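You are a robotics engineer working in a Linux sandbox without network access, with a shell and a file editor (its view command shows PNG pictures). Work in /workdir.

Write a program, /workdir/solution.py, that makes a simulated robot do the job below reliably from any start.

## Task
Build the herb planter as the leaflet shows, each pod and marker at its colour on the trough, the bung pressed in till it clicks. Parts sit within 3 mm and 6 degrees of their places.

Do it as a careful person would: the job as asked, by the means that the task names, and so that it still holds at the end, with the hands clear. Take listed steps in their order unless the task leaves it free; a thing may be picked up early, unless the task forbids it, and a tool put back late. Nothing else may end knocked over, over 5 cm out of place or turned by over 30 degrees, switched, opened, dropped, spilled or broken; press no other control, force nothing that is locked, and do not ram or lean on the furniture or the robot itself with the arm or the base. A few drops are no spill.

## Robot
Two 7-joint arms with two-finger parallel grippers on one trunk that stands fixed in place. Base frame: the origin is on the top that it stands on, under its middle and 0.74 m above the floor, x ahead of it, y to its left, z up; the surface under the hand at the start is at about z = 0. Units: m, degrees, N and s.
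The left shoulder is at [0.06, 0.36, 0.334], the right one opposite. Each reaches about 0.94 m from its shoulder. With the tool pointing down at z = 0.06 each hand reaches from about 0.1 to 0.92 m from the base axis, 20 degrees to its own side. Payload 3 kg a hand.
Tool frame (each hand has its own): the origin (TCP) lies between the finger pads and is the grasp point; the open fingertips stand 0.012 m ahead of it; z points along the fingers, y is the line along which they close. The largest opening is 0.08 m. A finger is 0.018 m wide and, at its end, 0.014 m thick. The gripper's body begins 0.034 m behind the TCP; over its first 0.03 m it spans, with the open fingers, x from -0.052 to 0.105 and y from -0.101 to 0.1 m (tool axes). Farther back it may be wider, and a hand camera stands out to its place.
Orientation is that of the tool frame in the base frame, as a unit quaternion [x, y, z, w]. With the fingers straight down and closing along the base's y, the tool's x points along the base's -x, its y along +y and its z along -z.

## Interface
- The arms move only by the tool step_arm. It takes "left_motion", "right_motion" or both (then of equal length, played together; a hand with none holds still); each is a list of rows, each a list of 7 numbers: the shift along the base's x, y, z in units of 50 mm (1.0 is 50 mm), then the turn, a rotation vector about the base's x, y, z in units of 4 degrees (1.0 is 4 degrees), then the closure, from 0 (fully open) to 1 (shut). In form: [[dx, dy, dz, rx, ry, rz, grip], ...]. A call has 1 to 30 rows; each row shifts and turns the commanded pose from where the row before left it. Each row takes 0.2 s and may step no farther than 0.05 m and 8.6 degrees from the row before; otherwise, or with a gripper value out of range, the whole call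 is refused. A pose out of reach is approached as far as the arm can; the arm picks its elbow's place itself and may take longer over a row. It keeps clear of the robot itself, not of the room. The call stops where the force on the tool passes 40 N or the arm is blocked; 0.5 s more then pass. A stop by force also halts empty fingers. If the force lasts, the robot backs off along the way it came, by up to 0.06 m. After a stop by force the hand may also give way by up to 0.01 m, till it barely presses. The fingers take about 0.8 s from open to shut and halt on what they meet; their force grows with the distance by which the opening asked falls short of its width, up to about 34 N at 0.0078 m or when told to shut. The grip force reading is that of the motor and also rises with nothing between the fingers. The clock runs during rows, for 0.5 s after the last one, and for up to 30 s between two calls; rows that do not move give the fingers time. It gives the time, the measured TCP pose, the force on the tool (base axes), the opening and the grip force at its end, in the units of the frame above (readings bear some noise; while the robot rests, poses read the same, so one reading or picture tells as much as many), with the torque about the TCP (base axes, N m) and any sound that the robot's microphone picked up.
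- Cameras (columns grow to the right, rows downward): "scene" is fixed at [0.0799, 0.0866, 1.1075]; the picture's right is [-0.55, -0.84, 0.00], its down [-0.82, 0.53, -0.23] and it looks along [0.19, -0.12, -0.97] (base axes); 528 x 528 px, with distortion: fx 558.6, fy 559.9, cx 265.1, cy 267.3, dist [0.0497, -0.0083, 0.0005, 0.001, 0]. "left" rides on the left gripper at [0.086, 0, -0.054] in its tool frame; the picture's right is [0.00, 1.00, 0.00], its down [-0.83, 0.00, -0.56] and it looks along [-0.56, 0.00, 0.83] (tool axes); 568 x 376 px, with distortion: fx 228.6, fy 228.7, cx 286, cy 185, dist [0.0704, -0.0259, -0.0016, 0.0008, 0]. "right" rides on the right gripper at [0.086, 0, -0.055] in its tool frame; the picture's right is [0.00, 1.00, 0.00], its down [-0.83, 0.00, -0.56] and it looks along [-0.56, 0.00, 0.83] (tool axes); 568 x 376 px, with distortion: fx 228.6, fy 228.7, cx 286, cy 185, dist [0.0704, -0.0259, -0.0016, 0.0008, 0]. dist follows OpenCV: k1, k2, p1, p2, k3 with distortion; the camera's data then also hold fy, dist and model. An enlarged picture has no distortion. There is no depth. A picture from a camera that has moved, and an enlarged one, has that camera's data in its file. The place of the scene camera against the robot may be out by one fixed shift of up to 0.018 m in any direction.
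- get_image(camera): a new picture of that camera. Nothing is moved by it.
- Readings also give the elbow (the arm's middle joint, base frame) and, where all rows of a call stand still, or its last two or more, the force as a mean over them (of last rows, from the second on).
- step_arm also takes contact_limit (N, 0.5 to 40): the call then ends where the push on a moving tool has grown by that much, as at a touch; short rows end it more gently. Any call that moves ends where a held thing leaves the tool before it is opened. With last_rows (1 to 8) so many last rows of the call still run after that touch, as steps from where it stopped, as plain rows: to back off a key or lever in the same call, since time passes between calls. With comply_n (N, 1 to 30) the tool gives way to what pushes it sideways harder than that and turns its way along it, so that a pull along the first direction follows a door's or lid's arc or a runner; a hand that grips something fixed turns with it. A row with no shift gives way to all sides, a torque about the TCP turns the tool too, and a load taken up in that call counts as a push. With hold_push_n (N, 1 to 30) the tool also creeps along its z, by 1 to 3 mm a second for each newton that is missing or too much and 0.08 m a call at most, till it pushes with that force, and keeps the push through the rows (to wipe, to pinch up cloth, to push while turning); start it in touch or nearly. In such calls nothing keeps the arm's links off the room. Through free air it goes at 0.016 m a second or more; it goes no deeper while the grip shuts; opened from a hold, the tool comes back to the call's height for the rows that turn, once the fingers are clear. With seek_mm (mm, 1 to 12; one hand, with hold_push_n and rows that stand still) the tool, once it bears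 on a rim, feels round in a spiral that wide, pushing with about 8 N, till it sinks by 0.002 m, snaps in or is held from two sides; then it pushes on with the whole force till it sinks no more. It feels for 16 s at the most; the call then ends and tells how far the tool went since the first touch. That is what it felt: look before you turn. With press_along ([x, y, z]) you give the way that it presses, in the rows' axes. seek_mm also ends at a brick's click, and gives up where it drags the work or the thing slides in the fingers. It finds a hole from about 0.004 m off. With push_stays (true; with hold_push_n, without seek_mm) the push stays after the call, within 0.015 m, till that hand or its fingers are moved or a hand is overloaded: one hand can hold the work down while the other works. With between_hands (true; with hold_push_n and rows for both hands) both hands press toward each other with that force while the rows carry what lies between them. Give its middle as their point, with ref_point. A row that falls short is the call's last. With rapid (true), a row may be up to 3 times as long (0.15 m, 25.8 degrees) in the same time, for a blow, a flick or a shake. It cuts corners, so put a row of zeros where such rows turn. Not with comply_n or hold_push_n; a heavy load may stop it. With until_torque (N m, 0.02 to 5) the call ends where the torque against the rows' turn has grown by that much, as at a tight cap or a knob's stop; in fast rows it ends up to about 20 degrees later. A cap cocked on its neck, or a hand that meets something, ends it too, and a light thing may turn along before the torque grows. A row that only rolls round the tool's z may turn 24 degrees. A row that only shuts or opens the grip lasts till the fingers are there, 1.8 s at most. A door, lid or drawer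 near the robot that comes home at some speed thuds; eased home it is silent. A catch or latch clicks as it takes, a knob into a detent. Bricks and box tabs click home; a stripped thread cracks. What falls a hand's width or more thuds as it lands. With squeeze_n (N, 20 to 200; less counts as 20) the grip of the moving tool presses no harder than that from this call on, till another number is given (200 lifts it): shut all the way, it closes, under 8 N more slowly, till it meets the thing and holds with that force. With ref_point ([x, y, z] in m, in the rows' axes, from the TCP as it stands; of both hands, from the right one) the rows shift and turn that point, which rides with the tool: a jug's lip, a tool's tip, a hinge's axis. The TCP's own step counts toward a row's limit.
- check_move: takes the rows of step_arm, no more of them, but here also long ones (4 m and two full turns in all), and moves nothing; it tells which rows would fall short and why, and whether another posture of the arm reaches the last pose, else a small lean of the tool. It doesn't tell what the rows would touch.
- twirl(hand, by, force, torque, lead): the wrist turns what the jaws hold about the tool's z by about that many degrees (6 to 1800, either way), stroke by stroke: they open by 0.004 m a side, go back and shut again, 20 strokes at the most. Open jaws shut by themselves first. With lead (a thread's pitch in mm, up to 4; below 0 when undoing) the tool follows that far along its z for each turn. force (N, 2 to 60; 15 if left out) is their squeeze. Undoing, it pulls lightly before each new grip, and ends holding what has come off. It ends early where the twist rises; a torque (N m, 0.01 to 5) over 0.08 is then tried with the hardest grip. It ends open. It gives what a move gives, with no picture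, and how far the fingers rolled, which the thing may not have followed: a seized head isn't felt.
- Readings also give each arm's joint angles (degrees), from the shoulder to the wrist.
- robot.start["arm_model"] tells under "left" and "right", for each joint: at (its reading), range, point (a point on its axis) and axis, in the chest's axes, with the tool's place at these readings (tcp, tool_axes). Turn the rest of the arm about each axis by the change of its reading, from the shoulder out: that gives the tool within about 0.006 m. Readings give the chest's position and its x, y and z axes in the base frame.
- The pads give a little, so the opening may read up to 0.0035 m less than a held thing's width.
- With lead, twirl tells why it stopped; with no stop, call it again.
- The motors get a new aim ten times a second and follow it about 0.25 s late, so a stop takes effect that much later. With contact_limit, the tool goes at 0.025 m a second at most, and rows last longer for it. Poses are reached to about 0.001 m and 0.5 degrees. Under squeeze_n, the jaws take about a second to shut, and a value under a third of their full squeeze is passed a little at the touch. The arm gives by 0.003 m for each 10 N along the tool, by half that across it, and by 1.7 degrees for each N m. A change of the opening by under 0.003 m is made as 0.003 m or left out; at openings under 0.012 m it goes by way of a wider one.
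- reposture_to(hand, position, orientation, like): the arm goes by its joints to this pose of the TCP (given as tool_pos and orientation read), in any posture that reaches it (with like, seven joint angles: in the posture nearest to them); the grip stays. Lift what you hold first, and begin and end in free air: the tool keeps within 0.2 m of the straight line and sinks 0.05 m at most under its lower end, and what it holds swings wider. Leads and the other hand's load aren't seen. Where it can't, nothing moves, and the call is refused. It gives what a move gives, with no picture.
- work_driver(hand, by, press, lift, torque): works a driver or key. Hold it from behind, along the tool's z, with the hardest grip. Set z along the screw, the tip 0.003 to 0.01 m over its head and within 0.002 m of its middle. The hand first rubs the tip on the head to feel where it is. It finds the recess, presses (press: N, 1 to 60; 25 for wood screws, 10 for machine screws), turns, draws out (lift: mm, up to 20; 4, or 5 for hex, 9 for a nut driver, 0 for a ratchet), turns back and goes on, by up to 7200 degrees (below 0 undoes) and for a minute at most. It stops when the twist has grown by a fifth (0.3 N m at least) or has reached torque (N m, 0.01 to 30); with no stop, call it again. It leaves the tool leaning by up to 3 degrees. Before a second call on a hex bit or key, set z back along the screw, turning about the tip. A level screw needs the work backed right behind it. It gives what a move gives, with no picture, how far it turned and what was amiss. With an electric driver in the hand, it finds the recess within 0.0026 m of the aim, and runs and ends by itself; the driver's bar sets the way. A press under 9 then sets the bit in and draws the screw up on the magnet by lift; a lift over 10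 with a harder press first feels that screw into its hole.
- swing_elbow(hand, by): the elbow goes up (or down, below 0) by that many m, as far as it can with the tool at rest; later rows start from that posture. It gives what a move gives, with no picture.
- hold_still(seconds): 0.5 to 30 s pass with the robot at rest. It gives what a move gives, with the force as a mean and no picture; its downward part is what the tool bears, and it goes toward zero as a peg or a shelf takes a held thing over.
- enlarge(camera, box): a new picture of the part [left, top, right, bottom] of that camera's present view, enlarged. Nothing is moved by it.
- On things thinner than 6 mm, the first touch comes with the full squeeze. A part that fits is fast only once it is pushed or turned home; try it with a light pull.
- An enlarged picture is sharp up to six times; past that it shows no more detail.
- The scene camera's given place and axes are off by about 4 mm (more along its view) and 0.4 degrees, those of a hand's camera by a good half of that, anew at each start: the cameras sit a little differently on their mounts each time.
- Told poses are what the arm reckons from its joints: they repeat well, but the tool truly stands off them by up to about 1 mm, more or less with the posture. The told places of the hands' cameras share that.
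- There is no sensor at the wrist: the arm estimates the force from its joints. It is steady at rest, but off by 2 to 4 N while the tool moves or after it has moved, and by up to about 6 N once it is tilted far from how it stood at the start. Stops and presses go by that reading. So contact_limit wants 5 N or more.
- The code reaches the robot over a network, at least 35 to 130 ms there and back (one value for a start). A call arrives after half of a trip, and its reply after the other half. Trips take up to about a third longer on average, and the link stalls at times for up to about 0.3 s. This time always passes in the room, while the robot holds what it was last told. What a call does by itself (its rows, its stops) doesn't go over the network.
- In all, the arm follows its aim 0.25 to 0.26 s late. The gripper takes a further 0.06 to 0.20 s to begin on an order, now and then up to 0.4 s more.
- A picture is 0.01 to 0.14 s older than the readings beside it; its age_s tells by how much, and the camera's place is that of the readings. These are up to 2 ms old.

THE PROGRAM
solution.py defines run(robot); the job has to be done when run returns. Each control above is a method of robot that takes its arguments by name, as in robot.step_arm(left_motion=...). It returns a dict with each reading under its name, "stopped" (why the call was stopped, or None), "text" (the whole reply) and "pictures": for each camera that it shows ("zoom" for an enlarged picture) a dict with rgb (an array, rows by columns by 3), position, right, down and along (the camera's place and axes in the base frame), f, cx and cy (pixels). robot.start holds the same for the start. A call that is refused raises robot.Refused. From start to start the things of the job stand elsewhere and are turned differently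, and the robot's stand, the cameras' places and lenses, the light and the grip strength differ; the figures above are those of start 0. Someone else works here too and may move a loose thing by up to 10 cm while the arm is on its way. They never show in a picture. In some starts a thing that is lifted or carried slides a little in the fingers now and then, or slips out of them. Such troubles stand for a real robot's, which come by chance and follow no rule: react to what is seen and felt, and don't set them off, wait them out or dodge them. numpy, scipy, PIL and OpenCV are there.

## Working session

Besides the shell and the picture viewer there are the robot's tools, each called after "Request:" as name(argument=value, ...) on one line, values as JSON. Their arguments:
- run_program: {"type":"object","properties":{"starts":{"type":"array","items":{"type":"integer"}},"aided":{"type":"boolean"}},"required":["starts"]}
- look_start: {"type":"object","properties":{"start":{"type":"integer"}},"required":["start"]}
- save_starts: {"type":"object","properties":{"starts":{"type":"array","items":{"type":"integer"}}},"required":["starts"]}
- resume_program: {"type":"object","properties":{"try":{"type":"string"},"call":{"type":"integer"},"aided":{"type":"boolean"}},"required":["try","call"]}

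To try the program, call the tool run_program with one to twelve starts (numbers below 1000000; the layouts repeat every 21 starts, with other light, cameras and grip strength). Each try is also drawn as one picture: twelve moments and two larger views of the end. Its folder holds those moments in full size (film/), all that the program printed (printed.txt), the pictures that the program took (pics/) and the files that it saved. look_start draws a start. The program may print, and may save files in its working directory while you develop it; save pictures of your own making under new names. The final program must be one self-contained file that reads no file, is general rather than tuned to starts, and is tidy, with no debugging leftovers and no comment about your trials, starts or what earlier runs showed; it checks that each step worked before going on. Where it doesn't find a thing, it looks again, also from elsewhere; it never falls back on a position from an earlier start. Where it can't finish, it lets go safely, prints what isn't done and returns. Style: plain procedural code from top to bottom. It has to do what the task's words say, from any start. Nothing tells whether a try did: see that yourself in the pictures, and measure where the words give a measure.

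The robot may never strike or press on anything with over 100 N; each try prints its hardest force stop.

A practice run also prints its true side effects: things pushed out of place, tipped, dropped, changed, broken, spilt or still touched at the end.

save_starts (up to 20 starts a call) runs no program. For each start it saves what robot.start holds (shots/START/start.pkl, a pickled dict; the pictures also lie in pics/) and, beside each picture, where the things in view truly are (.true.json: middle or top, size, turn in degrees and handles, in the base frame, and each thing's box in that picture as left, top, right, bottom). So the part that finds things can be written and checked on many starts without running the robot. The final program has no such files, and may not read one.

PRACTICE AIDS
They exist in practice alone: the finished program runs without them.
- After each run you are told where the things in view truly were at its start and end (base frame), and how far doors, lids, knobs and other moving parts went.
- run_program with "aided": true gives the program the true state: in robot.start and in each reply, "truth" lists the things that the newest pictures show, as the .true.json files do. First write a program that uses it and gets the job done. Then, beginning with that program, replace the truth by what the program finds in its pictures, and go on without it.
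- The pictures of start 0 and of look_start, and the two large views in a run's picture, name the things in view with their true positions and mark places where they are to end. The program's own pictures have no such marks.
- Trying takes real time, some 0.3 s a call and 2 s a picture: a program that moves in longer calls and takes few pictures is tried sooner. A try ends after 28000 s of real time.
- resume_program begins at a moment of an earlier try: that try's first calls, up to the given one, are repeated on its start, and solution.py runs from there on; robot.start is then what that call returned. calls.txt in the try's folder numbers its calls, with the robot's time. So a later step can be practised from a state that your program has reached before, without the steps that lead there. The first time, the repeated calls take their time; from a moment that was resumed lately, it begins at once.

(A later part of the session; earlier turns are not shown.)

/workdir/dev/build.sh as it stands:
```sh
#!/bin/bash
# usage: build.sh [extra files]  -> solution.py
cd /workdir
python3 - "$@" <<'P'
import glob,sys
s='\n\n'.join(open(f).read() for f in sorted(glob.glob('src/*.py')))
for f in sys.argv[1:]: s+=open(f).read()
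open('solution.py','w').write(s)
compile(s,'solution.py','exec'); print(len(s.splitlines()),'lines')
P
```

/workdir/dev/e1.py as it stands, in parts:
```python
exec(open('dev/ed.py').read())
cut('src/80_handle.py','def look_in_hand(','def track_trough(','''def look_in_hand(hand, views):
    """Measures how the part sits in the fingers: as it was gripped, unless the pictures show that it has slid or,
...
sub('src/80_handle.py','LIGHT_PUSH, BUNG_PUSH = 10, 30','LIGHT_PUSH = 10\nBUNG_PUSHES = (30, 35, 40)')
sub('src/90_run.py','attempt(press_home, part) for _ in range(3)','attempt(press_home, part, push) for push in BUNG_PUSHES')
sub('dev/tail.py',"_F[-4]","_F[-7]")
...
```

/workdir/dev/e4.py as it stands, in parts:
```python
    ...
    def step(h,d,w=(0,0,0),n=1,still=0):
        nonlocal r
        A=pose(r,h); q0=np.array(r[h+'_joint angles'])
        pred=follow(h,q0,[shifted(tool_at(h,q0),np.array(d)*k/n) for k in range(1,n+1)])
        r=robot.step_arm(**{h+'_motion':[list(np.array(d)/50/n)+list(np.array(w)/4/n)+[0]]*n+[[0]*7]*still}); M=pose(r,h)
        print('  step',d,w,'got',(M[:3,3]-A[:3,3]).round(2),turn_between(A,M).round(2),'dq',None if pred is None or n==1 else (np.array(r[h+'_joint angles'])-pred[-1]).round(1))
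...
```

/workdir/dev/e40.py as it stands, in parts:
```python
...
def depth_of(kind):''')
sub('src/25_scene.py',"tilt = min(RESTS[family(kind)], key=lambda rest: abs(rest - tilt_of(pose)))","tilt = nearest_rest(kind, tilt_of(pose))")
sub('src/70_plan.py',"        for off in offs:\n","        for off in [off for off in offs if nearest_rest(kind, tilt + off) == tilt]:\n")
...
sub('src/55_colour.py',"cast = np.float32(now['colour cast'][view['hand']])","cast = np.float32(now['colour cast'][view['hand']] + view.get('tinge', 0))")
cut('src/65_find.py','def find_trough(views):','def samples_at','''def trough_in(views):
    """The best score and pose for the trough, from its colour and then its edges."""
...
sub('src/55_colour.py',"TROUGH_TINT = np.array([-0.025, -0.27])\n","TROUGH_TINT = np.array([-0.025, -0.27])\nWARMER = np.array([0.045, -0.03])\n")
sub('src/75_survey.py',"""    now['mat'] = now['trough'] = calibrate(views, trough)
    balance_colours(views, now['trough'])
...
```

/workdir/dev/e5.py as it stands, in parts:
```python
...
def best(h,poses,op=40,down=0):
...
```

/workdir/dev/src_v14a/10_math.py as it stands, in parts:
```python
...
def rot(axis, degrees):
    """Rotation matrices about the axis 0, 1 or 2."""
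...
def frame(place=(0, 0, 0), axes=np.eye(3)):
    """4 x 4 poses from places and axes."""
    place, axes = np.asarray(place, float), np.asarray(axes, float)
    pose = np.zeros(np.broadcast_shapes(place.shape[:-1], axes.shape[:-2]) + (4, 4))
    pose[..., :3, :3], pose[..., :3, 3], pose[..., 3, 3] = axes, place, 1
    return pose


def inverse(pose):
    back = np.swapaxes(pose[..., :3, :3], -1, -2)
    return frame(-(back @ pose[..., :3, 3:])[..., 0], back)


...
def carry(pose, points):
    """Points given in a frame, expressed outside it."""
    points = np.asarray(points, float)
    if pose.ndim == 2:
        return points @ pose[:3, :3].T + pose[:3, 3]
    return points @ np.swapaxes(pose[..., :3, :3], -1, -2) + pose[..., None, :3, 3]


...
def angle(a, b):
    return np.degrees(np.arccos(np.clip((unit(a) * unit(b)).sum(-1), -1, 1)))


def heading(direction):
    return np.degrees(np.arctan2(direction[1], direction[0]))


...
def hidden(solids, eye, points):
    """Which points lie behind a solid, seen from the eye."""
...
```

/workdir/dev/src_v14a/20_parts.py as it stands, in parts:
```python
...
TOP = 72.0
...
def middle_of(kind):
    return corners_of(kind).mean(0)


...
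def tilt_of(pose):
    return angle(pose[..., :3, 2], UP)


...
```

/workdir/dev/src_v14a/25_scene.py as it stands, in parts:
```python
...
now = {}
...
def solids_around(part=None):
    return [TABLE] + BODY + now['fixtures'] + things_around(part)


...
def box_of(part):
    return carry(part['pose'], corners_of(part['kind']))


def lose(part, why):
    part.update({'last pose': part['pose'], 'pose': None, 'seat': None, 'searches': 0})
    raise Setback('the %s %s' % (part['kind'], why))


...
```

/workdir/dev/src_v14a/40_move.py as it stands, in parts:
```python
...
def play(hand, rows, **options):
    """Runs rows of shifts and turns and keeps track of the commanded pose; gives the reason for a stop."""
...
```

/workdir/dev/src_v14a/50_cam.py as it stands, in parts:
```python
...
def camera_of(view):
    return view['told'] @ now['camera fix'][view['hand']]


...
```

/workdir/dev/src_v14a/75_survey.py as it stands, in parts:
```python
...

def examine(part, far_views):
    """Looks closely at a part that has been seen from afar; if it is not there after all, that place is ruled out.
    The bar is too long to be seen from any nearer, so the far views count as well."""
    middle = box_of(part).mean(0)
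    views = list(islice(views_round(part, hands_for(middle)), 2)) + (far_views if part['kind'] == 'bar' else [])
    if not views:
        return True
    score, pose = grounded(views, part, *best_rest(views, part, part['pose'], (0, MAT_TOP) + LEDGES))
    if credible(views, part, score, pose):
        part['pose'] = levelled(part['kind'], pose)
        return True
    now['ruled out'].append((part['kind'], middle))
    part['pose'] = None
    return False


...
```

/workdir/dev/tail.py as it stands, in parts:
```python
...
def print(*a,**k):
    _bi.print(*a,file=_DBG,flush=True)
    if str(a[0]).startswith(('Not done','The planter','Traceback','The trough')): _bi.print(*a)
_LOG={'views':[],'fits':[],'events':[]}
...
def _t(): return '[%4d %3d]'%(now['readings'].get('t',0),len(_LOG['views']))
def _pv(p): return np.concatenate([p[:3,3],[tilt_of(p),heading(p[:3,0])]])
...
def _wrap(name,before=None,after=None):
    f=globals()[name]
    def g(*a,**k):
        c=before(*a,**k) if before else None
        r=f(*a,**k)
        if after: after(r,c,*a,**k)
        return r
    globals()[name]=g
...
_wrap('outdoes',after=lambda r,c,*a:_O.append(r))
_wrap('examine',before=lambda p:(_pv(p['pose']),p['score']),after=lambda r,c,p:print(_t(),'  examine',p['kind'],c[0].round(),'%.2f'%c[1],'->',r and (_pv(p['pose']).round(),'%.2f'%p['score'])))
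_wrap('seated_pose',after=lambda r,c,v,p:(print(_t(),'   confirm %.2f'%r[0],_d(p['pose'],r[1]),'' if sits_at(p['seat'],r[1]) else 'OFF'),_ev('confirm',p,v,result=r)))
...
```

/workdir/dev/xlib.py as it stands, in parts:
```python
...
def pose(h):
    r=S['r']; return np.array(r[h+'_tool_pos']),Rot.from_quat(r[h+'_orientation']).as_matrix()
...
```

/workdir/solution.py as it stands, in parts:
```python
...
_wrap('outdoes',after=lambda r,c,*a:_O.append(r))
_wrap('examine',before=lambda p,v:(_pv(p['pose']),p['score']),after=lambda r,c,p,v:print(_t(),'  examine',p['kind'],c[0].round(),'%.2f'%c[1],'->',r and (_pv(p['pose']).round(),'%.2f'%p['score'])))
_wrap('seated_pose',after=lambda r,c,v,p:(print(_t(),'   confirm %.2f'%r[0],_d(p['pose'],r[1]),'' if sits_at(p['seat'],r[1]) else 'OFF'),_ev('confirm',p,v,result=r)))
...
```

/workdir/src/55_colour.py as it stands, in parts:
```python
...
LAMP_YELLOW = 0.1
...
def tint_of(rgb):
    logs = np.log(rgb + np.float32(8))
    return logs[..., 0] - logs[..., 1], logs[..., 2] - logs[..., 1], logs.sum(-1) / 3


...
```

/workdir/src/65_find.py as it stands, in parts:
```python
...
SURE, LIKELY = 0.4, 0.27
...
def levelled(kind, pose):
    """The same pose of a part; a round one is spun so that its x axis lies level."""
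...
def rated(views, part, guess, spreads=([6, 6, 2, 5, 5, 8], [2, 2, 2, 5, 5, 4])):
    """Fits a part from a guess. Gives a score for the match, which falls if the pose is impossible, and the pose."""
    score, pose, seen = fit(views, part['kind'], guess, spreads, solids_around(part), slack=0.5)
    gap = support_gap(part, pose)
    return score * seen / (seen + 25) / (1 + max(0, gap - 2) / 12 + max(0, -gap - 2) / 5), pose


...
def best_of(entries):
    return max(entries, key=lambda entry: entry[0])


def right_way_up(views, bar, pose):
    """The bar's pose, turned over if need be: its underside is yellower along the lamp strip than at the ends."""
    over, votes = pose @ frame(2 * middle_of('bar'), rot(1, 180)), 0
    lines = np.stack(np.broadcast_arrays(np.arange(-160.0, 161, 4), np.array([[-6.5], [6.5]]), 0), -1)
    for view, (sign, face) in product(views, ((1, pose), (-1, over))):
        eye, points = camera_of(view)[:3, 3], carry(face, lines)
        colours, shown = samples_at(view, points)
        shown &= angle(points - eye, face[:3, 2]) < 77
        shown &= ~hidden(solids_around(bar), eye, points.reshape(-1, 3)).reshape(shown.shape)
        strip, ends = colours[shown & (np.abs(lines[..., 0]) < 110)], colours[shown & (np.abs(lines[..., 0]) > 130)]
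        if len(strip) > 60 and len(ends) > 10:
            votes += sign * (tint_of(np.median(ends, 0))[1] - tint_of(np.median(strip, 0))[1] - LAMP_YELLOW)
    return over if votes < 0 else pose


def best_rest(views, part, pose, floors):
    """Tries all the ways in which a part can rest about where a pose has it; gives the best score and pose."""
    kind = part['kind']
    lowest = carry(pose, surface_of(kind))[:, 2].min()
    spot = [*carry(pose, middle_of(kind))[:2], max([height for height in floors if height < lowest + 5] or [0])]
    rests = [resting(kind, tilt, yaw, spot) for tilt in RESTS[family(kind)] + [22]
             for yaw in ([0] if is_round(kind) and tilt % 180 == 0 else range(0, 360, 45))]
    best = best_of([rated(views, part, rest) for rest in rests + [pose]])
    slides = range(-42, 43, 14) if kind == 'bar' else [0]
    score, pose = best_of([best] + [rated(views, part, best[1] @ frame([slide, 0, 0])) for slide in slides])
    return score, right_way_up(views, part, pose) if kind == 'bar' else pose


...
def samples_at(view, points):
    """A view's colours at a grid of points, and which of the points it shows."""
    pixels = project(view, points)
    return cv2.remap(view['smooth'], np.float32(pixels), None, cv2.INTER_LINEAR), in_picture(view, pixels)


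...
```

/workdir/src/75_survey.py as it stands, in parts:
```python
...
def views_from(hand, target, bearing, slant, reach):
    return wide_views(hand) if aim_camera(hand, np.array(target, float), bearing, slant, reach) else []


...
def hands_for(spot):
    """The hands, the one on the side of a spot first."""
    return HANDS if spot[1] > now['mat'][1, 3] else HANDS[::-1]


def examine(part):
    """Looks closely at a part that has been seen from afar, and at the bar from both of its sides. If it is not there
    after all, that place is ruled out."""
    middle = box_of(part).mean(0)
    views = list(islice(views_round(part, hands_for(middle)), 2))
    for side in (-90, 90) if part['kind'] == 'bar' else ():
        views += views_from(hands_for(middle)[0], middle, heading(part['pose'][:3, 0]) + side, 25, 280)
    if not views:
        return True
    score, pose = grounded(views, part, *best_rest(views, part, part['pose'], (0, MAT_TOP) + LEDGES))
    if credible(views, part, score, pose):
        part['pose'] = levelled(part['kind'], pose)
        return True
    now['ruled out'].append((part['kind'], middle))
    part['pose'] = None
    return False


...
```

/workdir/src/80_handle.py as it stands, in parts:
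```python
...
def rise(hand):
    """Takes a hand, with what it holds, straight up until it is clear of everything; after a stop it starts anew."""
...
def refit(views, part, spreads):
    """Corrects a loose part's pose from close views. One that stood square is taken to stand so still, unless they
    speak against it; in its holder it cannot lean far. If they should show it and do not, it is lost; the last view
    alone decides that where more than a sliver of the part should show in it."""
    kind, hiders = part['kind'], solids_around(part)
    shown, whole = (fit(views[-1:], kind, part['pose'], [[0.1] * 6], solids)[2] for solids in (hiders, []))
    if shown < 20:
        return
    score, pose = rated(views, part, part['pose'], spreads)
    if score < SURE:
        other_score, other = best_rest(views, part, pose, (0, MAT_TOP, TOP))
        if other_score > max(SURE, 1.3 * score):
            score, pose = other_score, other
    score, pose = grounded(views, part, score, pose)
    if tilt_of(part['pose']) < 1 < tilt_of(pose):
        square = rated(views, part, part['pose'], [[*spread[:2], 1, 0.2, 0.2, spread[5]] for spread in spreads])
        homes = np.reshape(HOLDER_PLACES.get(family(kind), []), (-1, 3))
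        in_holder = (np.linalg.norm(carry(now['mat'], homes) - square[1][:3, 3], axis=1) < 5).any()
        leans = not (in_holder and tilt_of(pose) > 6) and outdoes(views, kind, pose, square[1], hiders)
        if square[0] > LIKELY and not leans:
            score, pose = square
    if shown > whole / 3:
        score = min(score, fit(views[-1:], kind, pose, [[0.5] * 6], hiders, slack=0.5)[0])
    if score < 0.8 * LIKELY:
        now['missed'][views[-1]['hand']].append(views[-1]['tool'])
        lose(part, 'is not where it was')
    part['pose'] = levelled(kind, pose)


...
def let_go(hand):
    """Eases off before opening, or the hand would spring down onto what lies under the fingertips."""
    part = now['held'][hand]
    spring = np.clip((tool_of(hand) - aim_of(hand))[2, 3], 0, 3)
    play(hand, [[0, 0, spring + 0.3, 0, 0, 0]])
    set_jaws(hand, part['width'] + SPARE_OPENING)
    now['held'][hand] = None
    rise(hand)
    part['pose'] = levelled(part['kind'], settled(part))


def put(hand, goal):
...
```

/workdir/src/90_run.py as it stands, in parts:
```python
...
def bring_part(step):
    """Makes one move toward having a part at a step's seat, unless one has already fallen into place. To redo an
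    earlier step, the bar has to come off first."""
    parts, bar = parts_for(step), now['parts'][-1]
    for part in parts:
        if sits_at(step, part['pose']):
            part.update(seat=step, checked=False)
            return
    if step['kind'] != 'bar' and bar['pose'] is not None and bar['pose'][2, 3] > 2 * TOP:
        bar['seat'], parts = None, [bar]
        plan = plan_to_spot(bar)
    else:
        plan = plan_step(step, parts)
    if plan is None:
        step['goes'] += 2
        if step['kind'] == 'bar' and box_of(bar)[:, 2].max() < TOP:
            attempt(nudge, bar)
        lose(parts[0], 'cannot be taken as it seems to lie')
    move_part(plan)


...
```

View /workdir/dev/v.png

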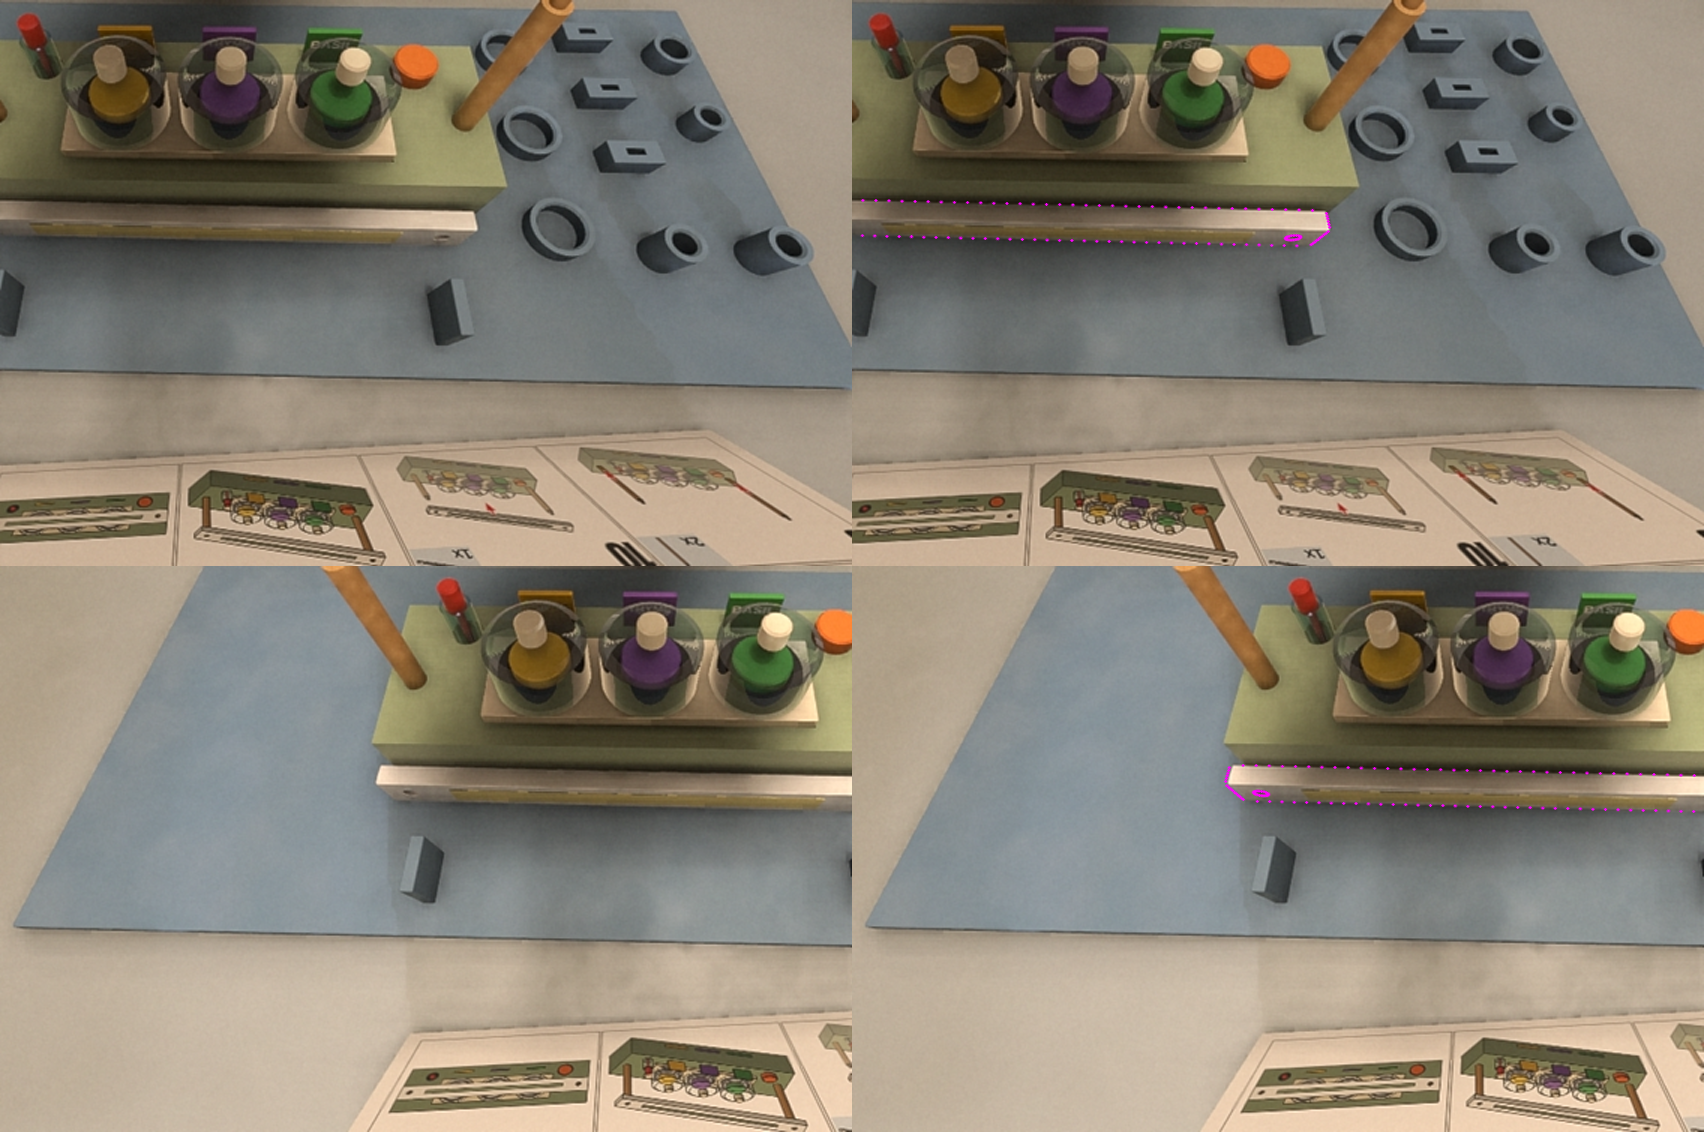

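```bash
cd /workdir && export OMP_NUM_THREADS=1 OPENBLAS_NUM_THREADS=1 && cp dev/src_v14a/75_survey.py src/ && python3 - <<'P'
def sub(p,old,new):
    s=open(p).read(); assert s.count(old)==1,(p,old); open(p,'w').write(s.replace(old,new))
s=open('src/65_find.py').read()
a=s.index('def right_way_up'); b=s.index('def best_rest')
open('src/65_find.py','w').write(s[:a]+s[b:])
sub('src/65_find.py','''    score, pose = best_of([best] + [rated(views, part, best[1] @ frame([slide, 0, 0])) for slide in slides])
    return score, right_way_up(views, part, pose) if kind == 'bar' else pose
''','''    return best_of([best] + [rated(views, part, best[1] @ frame([slide, 0, 0])) for slide in slides])
''')
sub('src/75_survey.py','''def examine(part, far_views):''','''def right_way_up(bar):
    """The pose of the toppled bar after a look from both sides: its underside is the face that is yellower along the
    lamp strip than at the ends."""
    middle, yaw = box_of(bar).mean(0), heading(bar['pose'][:3, 0])
    views = [view for side in (-90, 90) for view in views_from(hands_for(middle)[0], middle, yaw + side, 28, 280)]
    over, votes = bar['pose'] @ frame(2 * middle_of('bar'), rot(1, 180)), 0
    lines = np.stack(np.broadcast_arrays(np.arange(-160.0, 161, 4), np.array([[-6.5], [6.5]]), 0), -1)
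    for view, (sign, face) in product(views, ((1, bar['pose']), (-1, over))):
        eye, points = camera_of(view)[:3, 3], carry(face, lines)
        colours, shown = samples_at(view, points)
        shown &= angle(points - eye, face[:3, 2]) < 80
        shown &= ~hidden(solids_around(bar), eye, points.reshape(-1, 3)).reshape(shown.shape)
        strip, ends = colours[shown & (np.abs(lines[..., 0]) < 110)], colours[shown & (np.abs(lines[..., 0]) > 130)]
        if len(strip) > 60 and len(ends) > 10:
            votes += sign * (tint_of(np.median(ends, 0))[1] - tint_of(np.median(strip, 0))[1] - LAMP_YELLOW)
    return over if votes < 0 else bar['pose']


def examine(part, far_views):''')
sub('src/75_survey.py','''        part['pose'] = levelled(part['kind'], pose)
        return True
''','''        part['pose'] = levelled(part['kind'], pose)
        if part['kind'] == 'bar' and tilt_of(pose) > 45:
            part['pose'] = right_way_up(part)
        return True
''')
P
cat > dev/limit.py <<'P'

# ======== practice only: ends the try after some real time
_T0=_tm.time(); _note1=note
def note(reply):
    if _tm.time()-_T0>22*60 or len(_LOG['views'])>90: raise RuntimeError('time box')
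    return _note1(reply)
_wrap('nudge',before=lambda b:print(_t(),'nudge'),after=lambda r,c,b:print(_t(),'  nudged',_pv(b['pose'])))
_wrap('right_way_up',after=lambda r,c,b:print(_t(),'  way up',_pv(b['pose']),_pv(r)))
P
dev/build.sh dev/tail.py dev/resume.py dev/limit.py
```

```text
2653 lines
```

Request:
resume_program(try="083_start227", call=563)

```text
start 227: the program ran to its end; ended at 1069 s after 11 calls; force stops 0; side effects: none; picture: runs/086_start227/film.png
truly, at the start (base frame, m): herb planter trough middle [0.358, -0.148, 0.041], turned -91.0 degrees; pot plate middle [0.244, -0.146, 0.018], turned -91.0 degrees; pot basket middle [0.259, -0.381, 0.038], turned -91.0 degrees; seedling dome middle [0.256, -0.51, 0.037], turned 43.0 degrees; basil pod middle [0.389, 0.048, 0.042], turned -10.0 degrees; basil marker middle [0.311, 0.143, 0.034], turned -91.0 degrees; pot basket middle [0.351, -0.383, 0.038], turned -91.0 degrees; seedling dome middle [0.349, -0.478, 0.037], turned -91.0 degrees; thyme pod middle [0.453, 0.069, 0.042], turned 147.0 degrees; thyme marker middle [0.366, 0.141, 0.034], turned -91.0 degrees; pot basket middle [0.443, -0.385, 0.038], turned -91.0 degrees; seedling dome middle [0.512, -0.472, 0.035], turned -25.0 degrees; chives pod middle [0.27, 0.079, 0.042], turned -91.0 degrees; chives marker middle [0.256, 0.144, 0.034], turned -91.0 degrees; gauge tube middle [0.272, 0.209, 0.052], turned -91.0 degrees; level float middle [0.337, 0.207, 0.06], turned -91.0 degrees
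truly, at the end (base frame, m): herb planter trough middle [0.357, -0.148, 0.041], turned -91.0 degrees; pot plate middle [0.366, -0.149, 0.074], turned -91.0 degrees; pot basket middle [0.364, -0.214, 0.063], turned -16.0 degrees; seedling dome middle [0.364, -0.214, 0.108], turned 93.0 degrees; basil pod middle [0.367, -0.083, 0.071], turned -6.0 degrees; basil marker middle [0.32, -0.081, 0.079], turned -91.0 degrees; pot basket middle [0.366, -0.149, 0.063], turned -41.0 degrees; seedling dome middle [0.366, -0.148, 0.108], turned -36.0 degrees; thyme pod middle [0.365, -0.148, 0.071], turned 89.0 degrees; thyme marker middle [0.319, -0.148, 0.079], turned -91.0 degrees; pot basket middle [0.367, -0.083, 0.063], turned -17.0 degrees; seedling dome middle [0.367, -0.082, 0.108], turned 6.0 degrees; chives pod middle [0.364, -0.213, 0.071], turned -158.0 degrees; chives marker middle [0.317, -0.213, 0.079], turned -91.0 degrees; gauge tube middle [0.325, -0.269, 0.06], turned -14.0 degrees; level float middle [0.325, -0.268, 0.068], turned 152.0 degrees
^^^
  File "solution.py", line 2498, in build
    if not work_through(steps[:count]):
           ~~~~~~~~~~~~^^^^^^^^^^^^^^^
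  File "solution.py", line 2490, in work_through
    attempt(try_step, step)
    ~~~~~~~^^^^^^^^^^^^^^^^
  File "solution.py", line 2315, in attempt
    return action(*arguments)
  File "solution.py", line 2555, in g
    r=f(*a,**k)
  File "solution.py", line 2470, in try_step
    bring_part(step)
    ~~~~~~~~~~^^^^^^
  File "solution.py", line 2449, in bring_part
    parts, bar = parts_for(step), now['parts'][-1]
                 ~~~~~~~~~^^^^^^
  File "solution.py", line 2426, in parts_for
    search(part)
    ~~~~~~^^^^^^
  File "solution.py", line 2555, in g
    r=f(*a,**k)
  File "solution.py", line 2001, in search
    find_lost(views, floors)
    ~~~~~~~~~^^^^^^^^^^^^^^^
  File "solution.py", line 1982, in find_lost
    if all([examine(part, views) for part in lost if part['pose'] is not None]):
            ~~~~~~~^^^^^^^^^^^^^
  File "solution.py", line 2554, in g
    c=before(*a,**k) if before else None
      ~~~~~~^^^^^^^^
TypeError: <lambda>() takes 1 positional argument but 2 were given
Traceback (most recent call last):
  File "solution.py", line 2609, in run
    try: _run(robot)
         ~~~~^^^^^^^
  File "solution.py", line 2645, in _run
    finish(build(_restore(robot)))
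           ~~~~~^^^^^^^^^^^^^^^^^
  File "solution.py", line 2498, in build
    if not work_through(steps[:count]):
           ~~~~~~~~~~~~^^^^^^^^^^^^^^^
  File "solution.py", line 2490, in work_through
    attempt(try_step, step)
    ~~~~~~~^^^^^^^^^^^^^^^^
  File "solution.py", line 2315, in attempt
    return action(*arguments)
  File "solution.py", line 2555, in g
    r=f(*a,**k)
  File "solution.py", line 2470, in try_step
    bring_part(step)
    ~~~~~~~~~~^^^^^^
  File "solution.py", line 2449, in bring_part
    parts, bar = parts_for(step), now['parts'][-1]
                 ~~~~~~~~~^^^^^^
  File "solution.py", line 2426, in parts_for
    search(part)
    ~~~~~~^^^^^^
  File "solution.py", line 2555, in g
    r=f(*a,**k)
  File "solution.py", line 2001, in search
    find_lost(views, floors)
    ~~~~~~~~~^^^^^^^^^^^^^^^
  File "solution.py", line 1982, in find_lost
    if all([examine(part, views) for part in lost if part['pose'] is not None]):
            ~~~~~~~^^^^^^^^^^^^^
  File "solution.py", line 2554, in g
    c=before(*a,**k) if before else None
      ~~~~~~^^^^^^^^
TypeError: <lambda>() takes 1 positional argument but 2 were given
```

```bash
cd /workdir && python3 - <<'P'
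p='dev/tail.py'; s=open(p).read()
old="before=lambda p:(_pv(p['pose']),p['score']),after=lambda r,c,p:"; assert s.count(old)==1
open(p,'w').write(s.replace(old,"before=lambda p,v:(_pv(p['pose']),p['score']),after=lambda r,c,p,v:"))
P
dev/build.sh dev/tail.py dev/resume.py dev/limit.py
```

```text
2653 lines
```

Request:
resume_program(try="083_start227", call=563)

```text
start 227: the program ran to its end; ended at 1456 s after 180 calls; force stops 0; side effects: none; picture: runs/087_start227/film.png
truly, at the start (base frame, m): herb planter trough middle [0.358, -0.148, 0.041], turned -91.0 degrees; pot plate middle [0.244, -0.146, 0.018], turned -91.0 degrees; pot basket middle [0.259, -0.381, 0.038], turned -91.0 degrees; seedling dome middle [0.256, -0.51, 0.037], turned 43.0 degrees; basil pod middle [0.389, 0.048, 0.042], turned -10.0 degrees; basil marker middle [0.311, 0.143, 0.034], turned -91.0 degrees; pot basket middle [0.351, -0.383, 0.038], turned -91.0 degrees; seedling dome middle [0.349, -0.478, 0.037], turned -91.0 degrees; thyme pod middle [0.453, 0.069, 0.042], turned 147.0 degrees; thyme marker middle [0.366, 0.141, 0.034], turned -91.0 degrees; pot basket middle [0.443, -0.385, 0.038], turned -91.0 degrees; seedling dome middle [0.512, -0.472, 0.035], turned -25.0 degrees; chives pod middle [0.27, 0.079, 0.042], turned -91.0 degrees; chives marker middle [0.256, 0.144, 0.034], turned -91.0 degrees; gauge tube middle [0.272, 0.209, 0.052], turned -91.0 degrees; level float middle [0.337, 0.207, 0.06], turned -91.0 degrees
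truly, at the end (base frame, m): herb planter trough middle [0.357, -0.148, 0.041], turned -91.0 degrees; pot plate middle [0.366, -0.149, 0.074], turned -91.0 degrees; pot basket middle [0.364, -0.214, 0.063], turned -16.0 degrees; seedling dome middle [0.364, -0.214, 0.108], turned 93.0 degrees; basil pod middle [0.367, -0.083, 0.071], turned -6.0 degrees; basil marker middle [0.32, -0.081, 0.079], turned -91.0 degrees; pot basket middle [0.366, -0.149, 0.063], turned -41.0 degrees; seedling dome middle [0.366, -0.148, 0.108], turned -36.0 degrees; thyme pod middle [0.365, -0.148, 0.071], turned 89.0 degrees; thyme marker middle [0.319, -0.148, 0.079], turned -91.0 degrees; pot basket middle [0.367, -0.083, 0.063], turned -17.0 degrees; seedling dome middle [0.367, -0.082, 0.108], turned 6.0 degrees; chives pod middle [0.364, -0.213, 0.071], turned -158.0 degrees; chives marker middle [0.317, -0.213, 0.079], turned -91.0 degrees; gauge tube middle [0.325, -0.269, 0.06], turned -14.0 degrees; level float middle [0.325, -0.268, 0.068], turned 152.0 degrees
Not done: bar.
```

```bash
cd /workdir; cat runs/087_start227/debug.txt | cut -c1-200 | head -120
```

```text
[1054   0] search bar [ 455.01 -157.54  178.15]
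[1102  10]   way up [ 423.73 -155.84   25.86   82.97  -91.81] [ 423.73 -155.84   25.86   82.97  -91.81]
[1102  10]   examine bar [ 424. -156.   27.   85.  -92.] 0.53 -> (array([ 424., -156.,   26.,   83.,  -92.]), '0.43')
[1102  10]   found (array([ 423.73, -155.84,   25.86,   82.97,  -91.81]), '0.43')
[1102  10] == NO PLAN
[1102  10] nudge
[1133  10]   nudged [ 422.6  -193.89   25.56   82.97  -91.81]
Setback: the bar cannot be taken as it seems to lie.
[1133  10] search bar [ 422.6  -193.89   25.56]
[1185  20]   way up [ 424.13 -194.42   27.44   89.46  -91.78] [ 424.13 -194.42   27.44   89.46  -91.78]
[1185  20]   examine bar [ 424. -194.   28.   89.  -92.] 0.56 -> (array([ 424., -194.,   27.,   89.,  -92.]), '0.59')
[1185  20]   found (array([ 424.13, -194.42,   27.44,   89.46,  -91.78]), '0.59')
[1185  20] == bar: right cost 58 lean 15 yaw 88 at [ 424. -194.   27.   89.  -92.] STAGE (2s)
[1191  21]    refit 0.44 (was 0.59) [0.43 1.26 5.25] tilt 89.0 free 0.38/89.0
[1198  22]    refit 0.49 (was 0.59) [0.14 0.68 2.63] tilt 89.2 free 0.49/89.1
[1209  22]    held 12.7 [ 0.65  0.38 -0.21 -0.12 -0.1  -0.13]
[1211  23]    in hand 0.43 bottom [-3.3  -0.34 11.93] top [-3.27 -0.34 11.84] turn [ 0.42 -0.51  0.12] SLID
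[1218  24]    in hand 0.50 bottom [ 0.66 -0.89 -1.77] top [ 0.59 -0.89 -1.79] turn [ 0.11  0.35 -0.3 ] 
[1219  25]    in hand 0.56 bottom [ 0.76 -0.02 -0.61] top [ 0.76 -0.02 -0.61] turn [ 0.01  0.32 -0.01] 
[1223  25]    sink left -1.7 F [ 1.5  2.5 -0.4] off [0.35 0.22] at [342.38  85.19  24.18] open 12.7
[1227  25] == bar: right cost 12 lean 0 yaw -120 at [ 430. -490.   11.    0. -120.]  (0s)
[1235  26]    refit 0.51 (was 0.59) [-23.47 -12.06  17.5 ] tilt 91.6 free 0.51/91.5
Setback: the bar has to be taken another way.
[1235  26] == bar: right cost 41 lean 2 yaw -119 at [ 407. -502.   28.   92.   61.] STAGE (2s)
[1244  27]    refit 0.39 (was 0.59) [2.45 4.05 0.5 ] tilt 91.0 free 0.39/91.1
[1250  28]    refit 0.41 (was 0.59) [ 0.68  1.42 -1.27] tilt 90.8 free 0.40/90.8
[1260  28]    held 12.5 [ 0.2  -0.25  0.04 -0.12 -0.11 -0.19]
[1268  29]    in hand 0.22 bottom [-0.    0.08  0.71] top [-0.01  0.08  0.72] turn [-0.02 -0.02 -0.06] 
[1275  30]    in hand 0.26 bottom [-0.04 -0.04 -0.04] top [-0.03 -0.04 -0.04] turn [ 0.   -0.11  0.04] 
[1278  30]      stopped: stopped in row 10 (right hand): touch 
[1278  30]    sink left -0.1 F [-0.3  2.4  1.3] off [ 0.37 -0.08] at [340.13  66.19  25.09] open 12.5
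[1283  30] == bar: right cost 11 lean 10 yaw 90 at [ 410. -490.   12.    0.  -90.]  (0s)
[1287  31]    refit 0.66 (was 0.59) [ 14.62 -15.42  10.31] tilt 179.9 free 0.55/179.5
Setback: the bar has to be taken another way.
[1287  31] == NO PLAN
[1287  31] nudge
[1318  31]   nudged [ 424.3  -543.43   22.11  179.94   89.67]
Setback: the bar cannot be taken as it seems to lie.
[1318  31] search bar [ 424.3  -543.43   22.11]
[1360  41]   way up [ 425.41 -544.16   21.82  176.61  -90.32] [ 425.41 -544.16   21.82  176.61  -90.32]
[1360  41]   examine bar [ 425. -544.   22.  176.   90.] 0.65 -> (array([ 425., -544.,   22.,  177.,  -90.]), '0.61')
[1360  41]   found (array([ 425.41, -544.16,   21.82,  176.61,  -90.32]), '0.61')
[1360  41] == NO PLAN
[1360  41] nudge
[1380  41]   nudged [ 424.94 -582.11   21.72  176.61  -90.32]
Setback: the bar cannot be taken as it seems to lie.
[1380  41] search bar [ 424.94 -582.11   21.72]
[1430  51]   way up [ 423.7  -582.03   20.11  177.27  -91.03] [ 423.7  -582.03   20.11  177.27  -91.03]
[1430  51]   examine bar [ 424. -582.   20.  177.   89.] 0.66 -> (array([ 424., -582.,   20.,  177.,  -91.]), '0.68')
[1430  51]   found (array([ 423.7 , -582.03,   20.11,  177.27,  -91.03]), '0.68')
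[1430  51] == NO PLAN
[1430  51] nudge
[1450  51]   nudged [ 422.95 -619.79   19.8   177.27  -91.03]
Setback: the bar cannot be taken as it seems to lie.
Not done: bar.
cpu 101
```

```bash
cd /workdir && python3 - <<'P'
def sub(p,old,new):
    s=open(p).read(); assert s.count(old)==1,(p,old); open(p,'w').write(s.replace(old,new))
sub('src/80_handle.py','''    """Eases off before opening, or the hand would spring down onto what lies under the fingertips."""
''','''    """Eases off before opening, or the hand would spring down onto what lies under the fingertips. Fingers that have
    tipped the bar are drawn out along it, or the lower one would set it up again."""
''')
sub('src/80_handle.py','''    now['held'][hand] = None
    rise(hand)
    part['pose'] = levelled''','''    now['held'][hand] = None
    if has_toppled(part):
        play(hand, [np.append(4 * part['pose'][:3, 1] * np.sign(part['pose'][2, 1]), np.zeros(3))] * 7)
    rise(hand)
    part['pose'] = levelled''')
sub('src/80_handle.py','''    if score < 0.8 * LIKELY:
''','''    if score < 0.8 * LIKELY or (kind == 'bar' and angle(pose[:3, 2], part['pose'][:3, 2]) > 45):
''')
sub('src/25_scene.py','''def lose(part, why):''','''def has_toppled(part):
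    """Whether a part is the bar, on its edge or upside down."""
    return part['kind'] == 'bar' and tilt_of(part['pose']) > 45


def lose(part, why):''')
sub('src/75_survey.py',"if part['kind'] == 'bar' and tilt_of(pose) > 45:","if has_toppled(part):")
sub('src/90_run.py',"if step['kind'] == 'bar' and box_of(bar)[:, 2].max() < TOP:","if step['kind'] == 'bar' and (np.abs(carry(inverse(now['trough']), box_of(bar))) < [215, 150, TOP]).all():")
P
dev/build.sh dev/tail.py dev/resume.py dev/limit.py
```

```text
2661 lines
```

Request:
resume_program(try="083_start227", call=563)

```text
start 227: the program ran to its end; ended at 1288 s after 122 calls; force stops 0; side effects: none; picture: runs/088_start227/film.png
truly, at the start (base frame, m): herb planter trough middle [0.358, -0.148, 0.041], turned -91.0 degrees; pot plate middle [0.244, -0.146, 0.018], turned -91.0 degrees; pot basket middle [0.259, -0.381, 0.038], turned -91.0 degrees; seedling dome middle [0.256, -0.51, 0.037], turned 43.0 degrees; basil pod middle [0.389, 0.048, 0.042], turned -10.0 degrees; basil marker middle [0.311, 0.143, 0.034], turned -91.0 degrees; pot basket middle [0.351, -0.383, 0.038], turned -91.0 degrees; seedling dome middle [0.349, -0.478, 0.037], turned -91.0 degrees; thyme pod middle [0.453, 0.069, 0.042], turned 147.0 degrees; thyme marker middle [0.366, 0.141, 0.034], turned -91.0 degrees; pot basket middle [0.443, -0.385, 0.038], turned -91.0 degrees; seedling dome middle [0.512, -0.472, 0.035], turned -25.0 degrees; chives pod middle [0.27, 0.079, 0.042], turned -91.0 degrees; chives marker middle [0.256, 0.144, 0.034], turned -91.0 degrees; gauge tube middle [0.272, 0.209, 0.052], turned -91.0 degrees; level float middle [0.337, 0.207, 0.06], turned -91.0 degrees
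truly, at the end (base frame, m): herb planter trough middle [0.357, -0.148, 0.041], turned -91.0 degrees; pot plate middle [0.366, -0.149, 0.074], turned -91.0 degrees; pot basket middle [0.364, -0.214, 0.063], turned -16.0 degrees; seedling dome middle [0.364, -0.214, 0.108], turned 93.0 degrees; basil pod middle [0.367, -0.083, 0.071], turned -6.0 degrees; basil marker middle [0.32, -0.081, 0.079], turned -91.0 degrees; pot basket middle [0.366, -0.149, 0.063], turned -41.0 degrees; seedling dome middle [0.366, -0.148, 0.108], turned -36.0 degrees; thyme pod middle [0.365, -0.148, 0.071], turned 89.0 degrees; thyme marker middle [0.319, -0.148, 0.079], turned -91.0 degrees; pot basket middle [0.367, -0.083, 0.063], turned -17.0 degrees; seedling dome middle [0.367, -0.082, 0.108], turned 6.0 degrees; chives pod middle [0.364, -0.213, 0.071], turned -158.0 degrees; chives marker middle [0.317, -0.213, 0.079], turned -91.0 degrees; gauge tube middle [0.325, -0.269, 0.06], turned -14.0 degrees; level float middle [0.325, -0.268, 0.068], turned 152.0 degrees
The planter is built.
```

```bash
cd /workdir; cat runs/088_start227/debug.txt | cut -c1-200 | head -120
```

```text
[1054   0] search bar [ 455.01 -157.54  178.15]
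[1106  10]   way up [ 410.66 -155.7    27.72   97.12   88.23] [ 423.55 -156.11   26.1    82.88  -91.77]
[1106  10]   examine bar [ 424. -156.   26.   85.  -92.] 0.57 -> (array([ 424., -156.,   26.,   83.,  -92.]), '0.41')
[1106  10]   found (array([ 423.55, -156.11,   26.1 ,   82.88,  -91.77]), '0.41')
[1106  10] == NO PLAN
[1106  10] nudge
[1130  10]   nudged [ 422.54 -194.36   25.73   82.88  -91.77]
Setback: the bar cannot be taken as it seems to lie.
[1130  10] search bar [ 422.54 -194.36   25.73]
[1177  20]   way up [ 424.05 -194.66   26.34   89.1   -91.88] [ 424.05 -194.66   26.34   89.1   -91.88]
[1177  20]   examine bar [ 424. -195.   27.   89.  -92.] 0.63 -> (array([ 424., -195.,   26.,   89.,  -92.]), '0.57')
[1177  20]   found (array([ 424.05, -194.66,   26.34,   89.1 ,  -91.88]), '0.57')
[1177  20] == bar: right cost 58 lean 15 yaw 88 at [ 424. -195.   26.   89.  -92.] STAGE (1s)
[1183  21]    refit 0.47 (was 0.57) [0.84 0.4  4.37] tilt 89.1 free 0.43/89.0
[1189  22]    refit 0.46 (was 0.57) [0.38 0.27 3.07] tilt 90.2 free 0.45/89.5
[1199  22]    held 12.7 [ 0.06  0.58  0.22  0.06  0.1  -0.15]
[1202  23]    in hand 0.47 bottom [0.27 0.74 1.33] top [0.32 0.74 1.34] turn [-0.07 -0.02  0.21] 
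[1210  24]    in hand 0.53 bottom [-0.98 -1.01  1.36] top [-1.06 -1.01  1.35] turn [ 0.07 -0.47 -0.33] 
[1211  25]    in hand 0.53 bottom [ 0.05 -0.01 -0.1 ] top [ 0.05 -0.01 -0.1 ] turn [ 0.    0.03 -0.  ] 
[1214  25]      stopped: stopped in row 10 (right hand): touch 
[1214  25]    sink left -0.7 F [2.1 0.2 1.5] off [ 0.03 -0.07] at [342.69  84.73  24.84] open 12.7
[1221  25] == bar: right cost 12 lean 0 yaw -120 at [ 430. -490.   11.    0. -120.]  (0s)
[1228  26]    refit 0.69 (was 0.57) [ 8.32 -4.02 -1.99] tilt 0.1 free 0.58/0.3
[1234  27]    refit 0.63 (was 0.57) [ 0.06  0.19 -0.08] tilt 0.1 free 0.59/0.3
[1244  27]    held 31.7 [ 0.26  0.09 -0.14  0.05  0.16 -0.04]
[1250  27]    trough 0.00 [0. 0. 0. 0.]
[1250  28]    trough 0.69 [-1.14 -0.6   0.48  0.04]
[1252  29]    in hand 0.31 bottom [-0.85 -0.31 -0.04] top [-0.83 -0.31 -0.04] turn [-0.03 -0.07  0.16] 
[1254  30]    in hand 0.30 bottom [ 0.06 -0.01 -0.15] top [ 0.07 -0.   -0.15] turn [ 0.03 -0.04  0.02] 
[1259  30]    sink left -1.5 F [0.2 1.2 0. ] off [ 0.27 -0.32] at [  0.24   8.21 175.11] open 31.7
[1263  31]    trough 0.73 [-0.03  0.09 -0.38  0.01]
[1263  31]    confirm 0.44 [-0.93  0.65 -0.79  0.05  0.36 -0.26] 
[1268  32]    trough 0.51 [ 0.71 -0.32  0.46  0.04]
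[1268  32]    confirm 0.75 [ 0.19  0.88 -0.7  -0.43 -0.03 -0.21] 
[1279  32] LOOK OVER ('dome', 'marker', 'float', 'post') [ 180.36 -148.16  328.92]
[1279  33]    trough 0.90 [ 0.73  0.73 -0.16 -0.02]
[1279  33]    confirm 0.60 [ 0.19 -0.97  0.78 -0.14 -0.14  0.  ] 
[1279  34]    trough 0.71 [-0.01  0.2  -0.13  0.05]
[1279  34]    confirm 0.57 [-0.29 -0.97  0.41 -1.05 -0.05  0.  ] 
[1279  35]    trough 0.72 [-0.63  0.15 -0.34  0.02]
[1279  35]    confirm 0.60 [-0.38 -0.41  0.59 -0.33  0.16 -0.  ] 
[1279  36]    trough 0.74 [ 0.19  0.24 -0.11 -0.04]
[1279  36]    confirm 0.70 [ 0.05  0.04 -0.08 -0.52 -0.12  0.  ] 
[1279  37]    trough 0.69 [-0.02  0.04 -0.07  0.02]
[1279  37]    confirm 0.83 [ 0.2  -0.19  0.08 -0.67 -0.09  0.35] 
[1279  38]    trough 0.60 [-0.05  0.05 -0.04 -0.03]
[1279  38]    confirm 0.65 [-0.16  0.01  0.04 -0.27 -0.02  0.19] 
[1279  39]    trough 0.64 [ 0.06 -0.05 -0.06  0.05]
[1279  39]    confirm 0.73 [-0.21 -0.22  0.05  0.38  0.36  0.  ] 
[1279  40]    trough 0.64 [-0.15 -0.22  0.31  0.01]
[1279  40]    confirm 0.84 [-0.13  0.47 -0.18  0.11 -0.16  0.  ] 
[1279  41]    trough 0.74 [ 0.29 -0.04 -0.04 -0.09]
[1279  41]    confirm 0.83 [ 0.3   0.57  0.71  0.87 -0.44  0.  ] 
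The planter is built.
cpu 44
```

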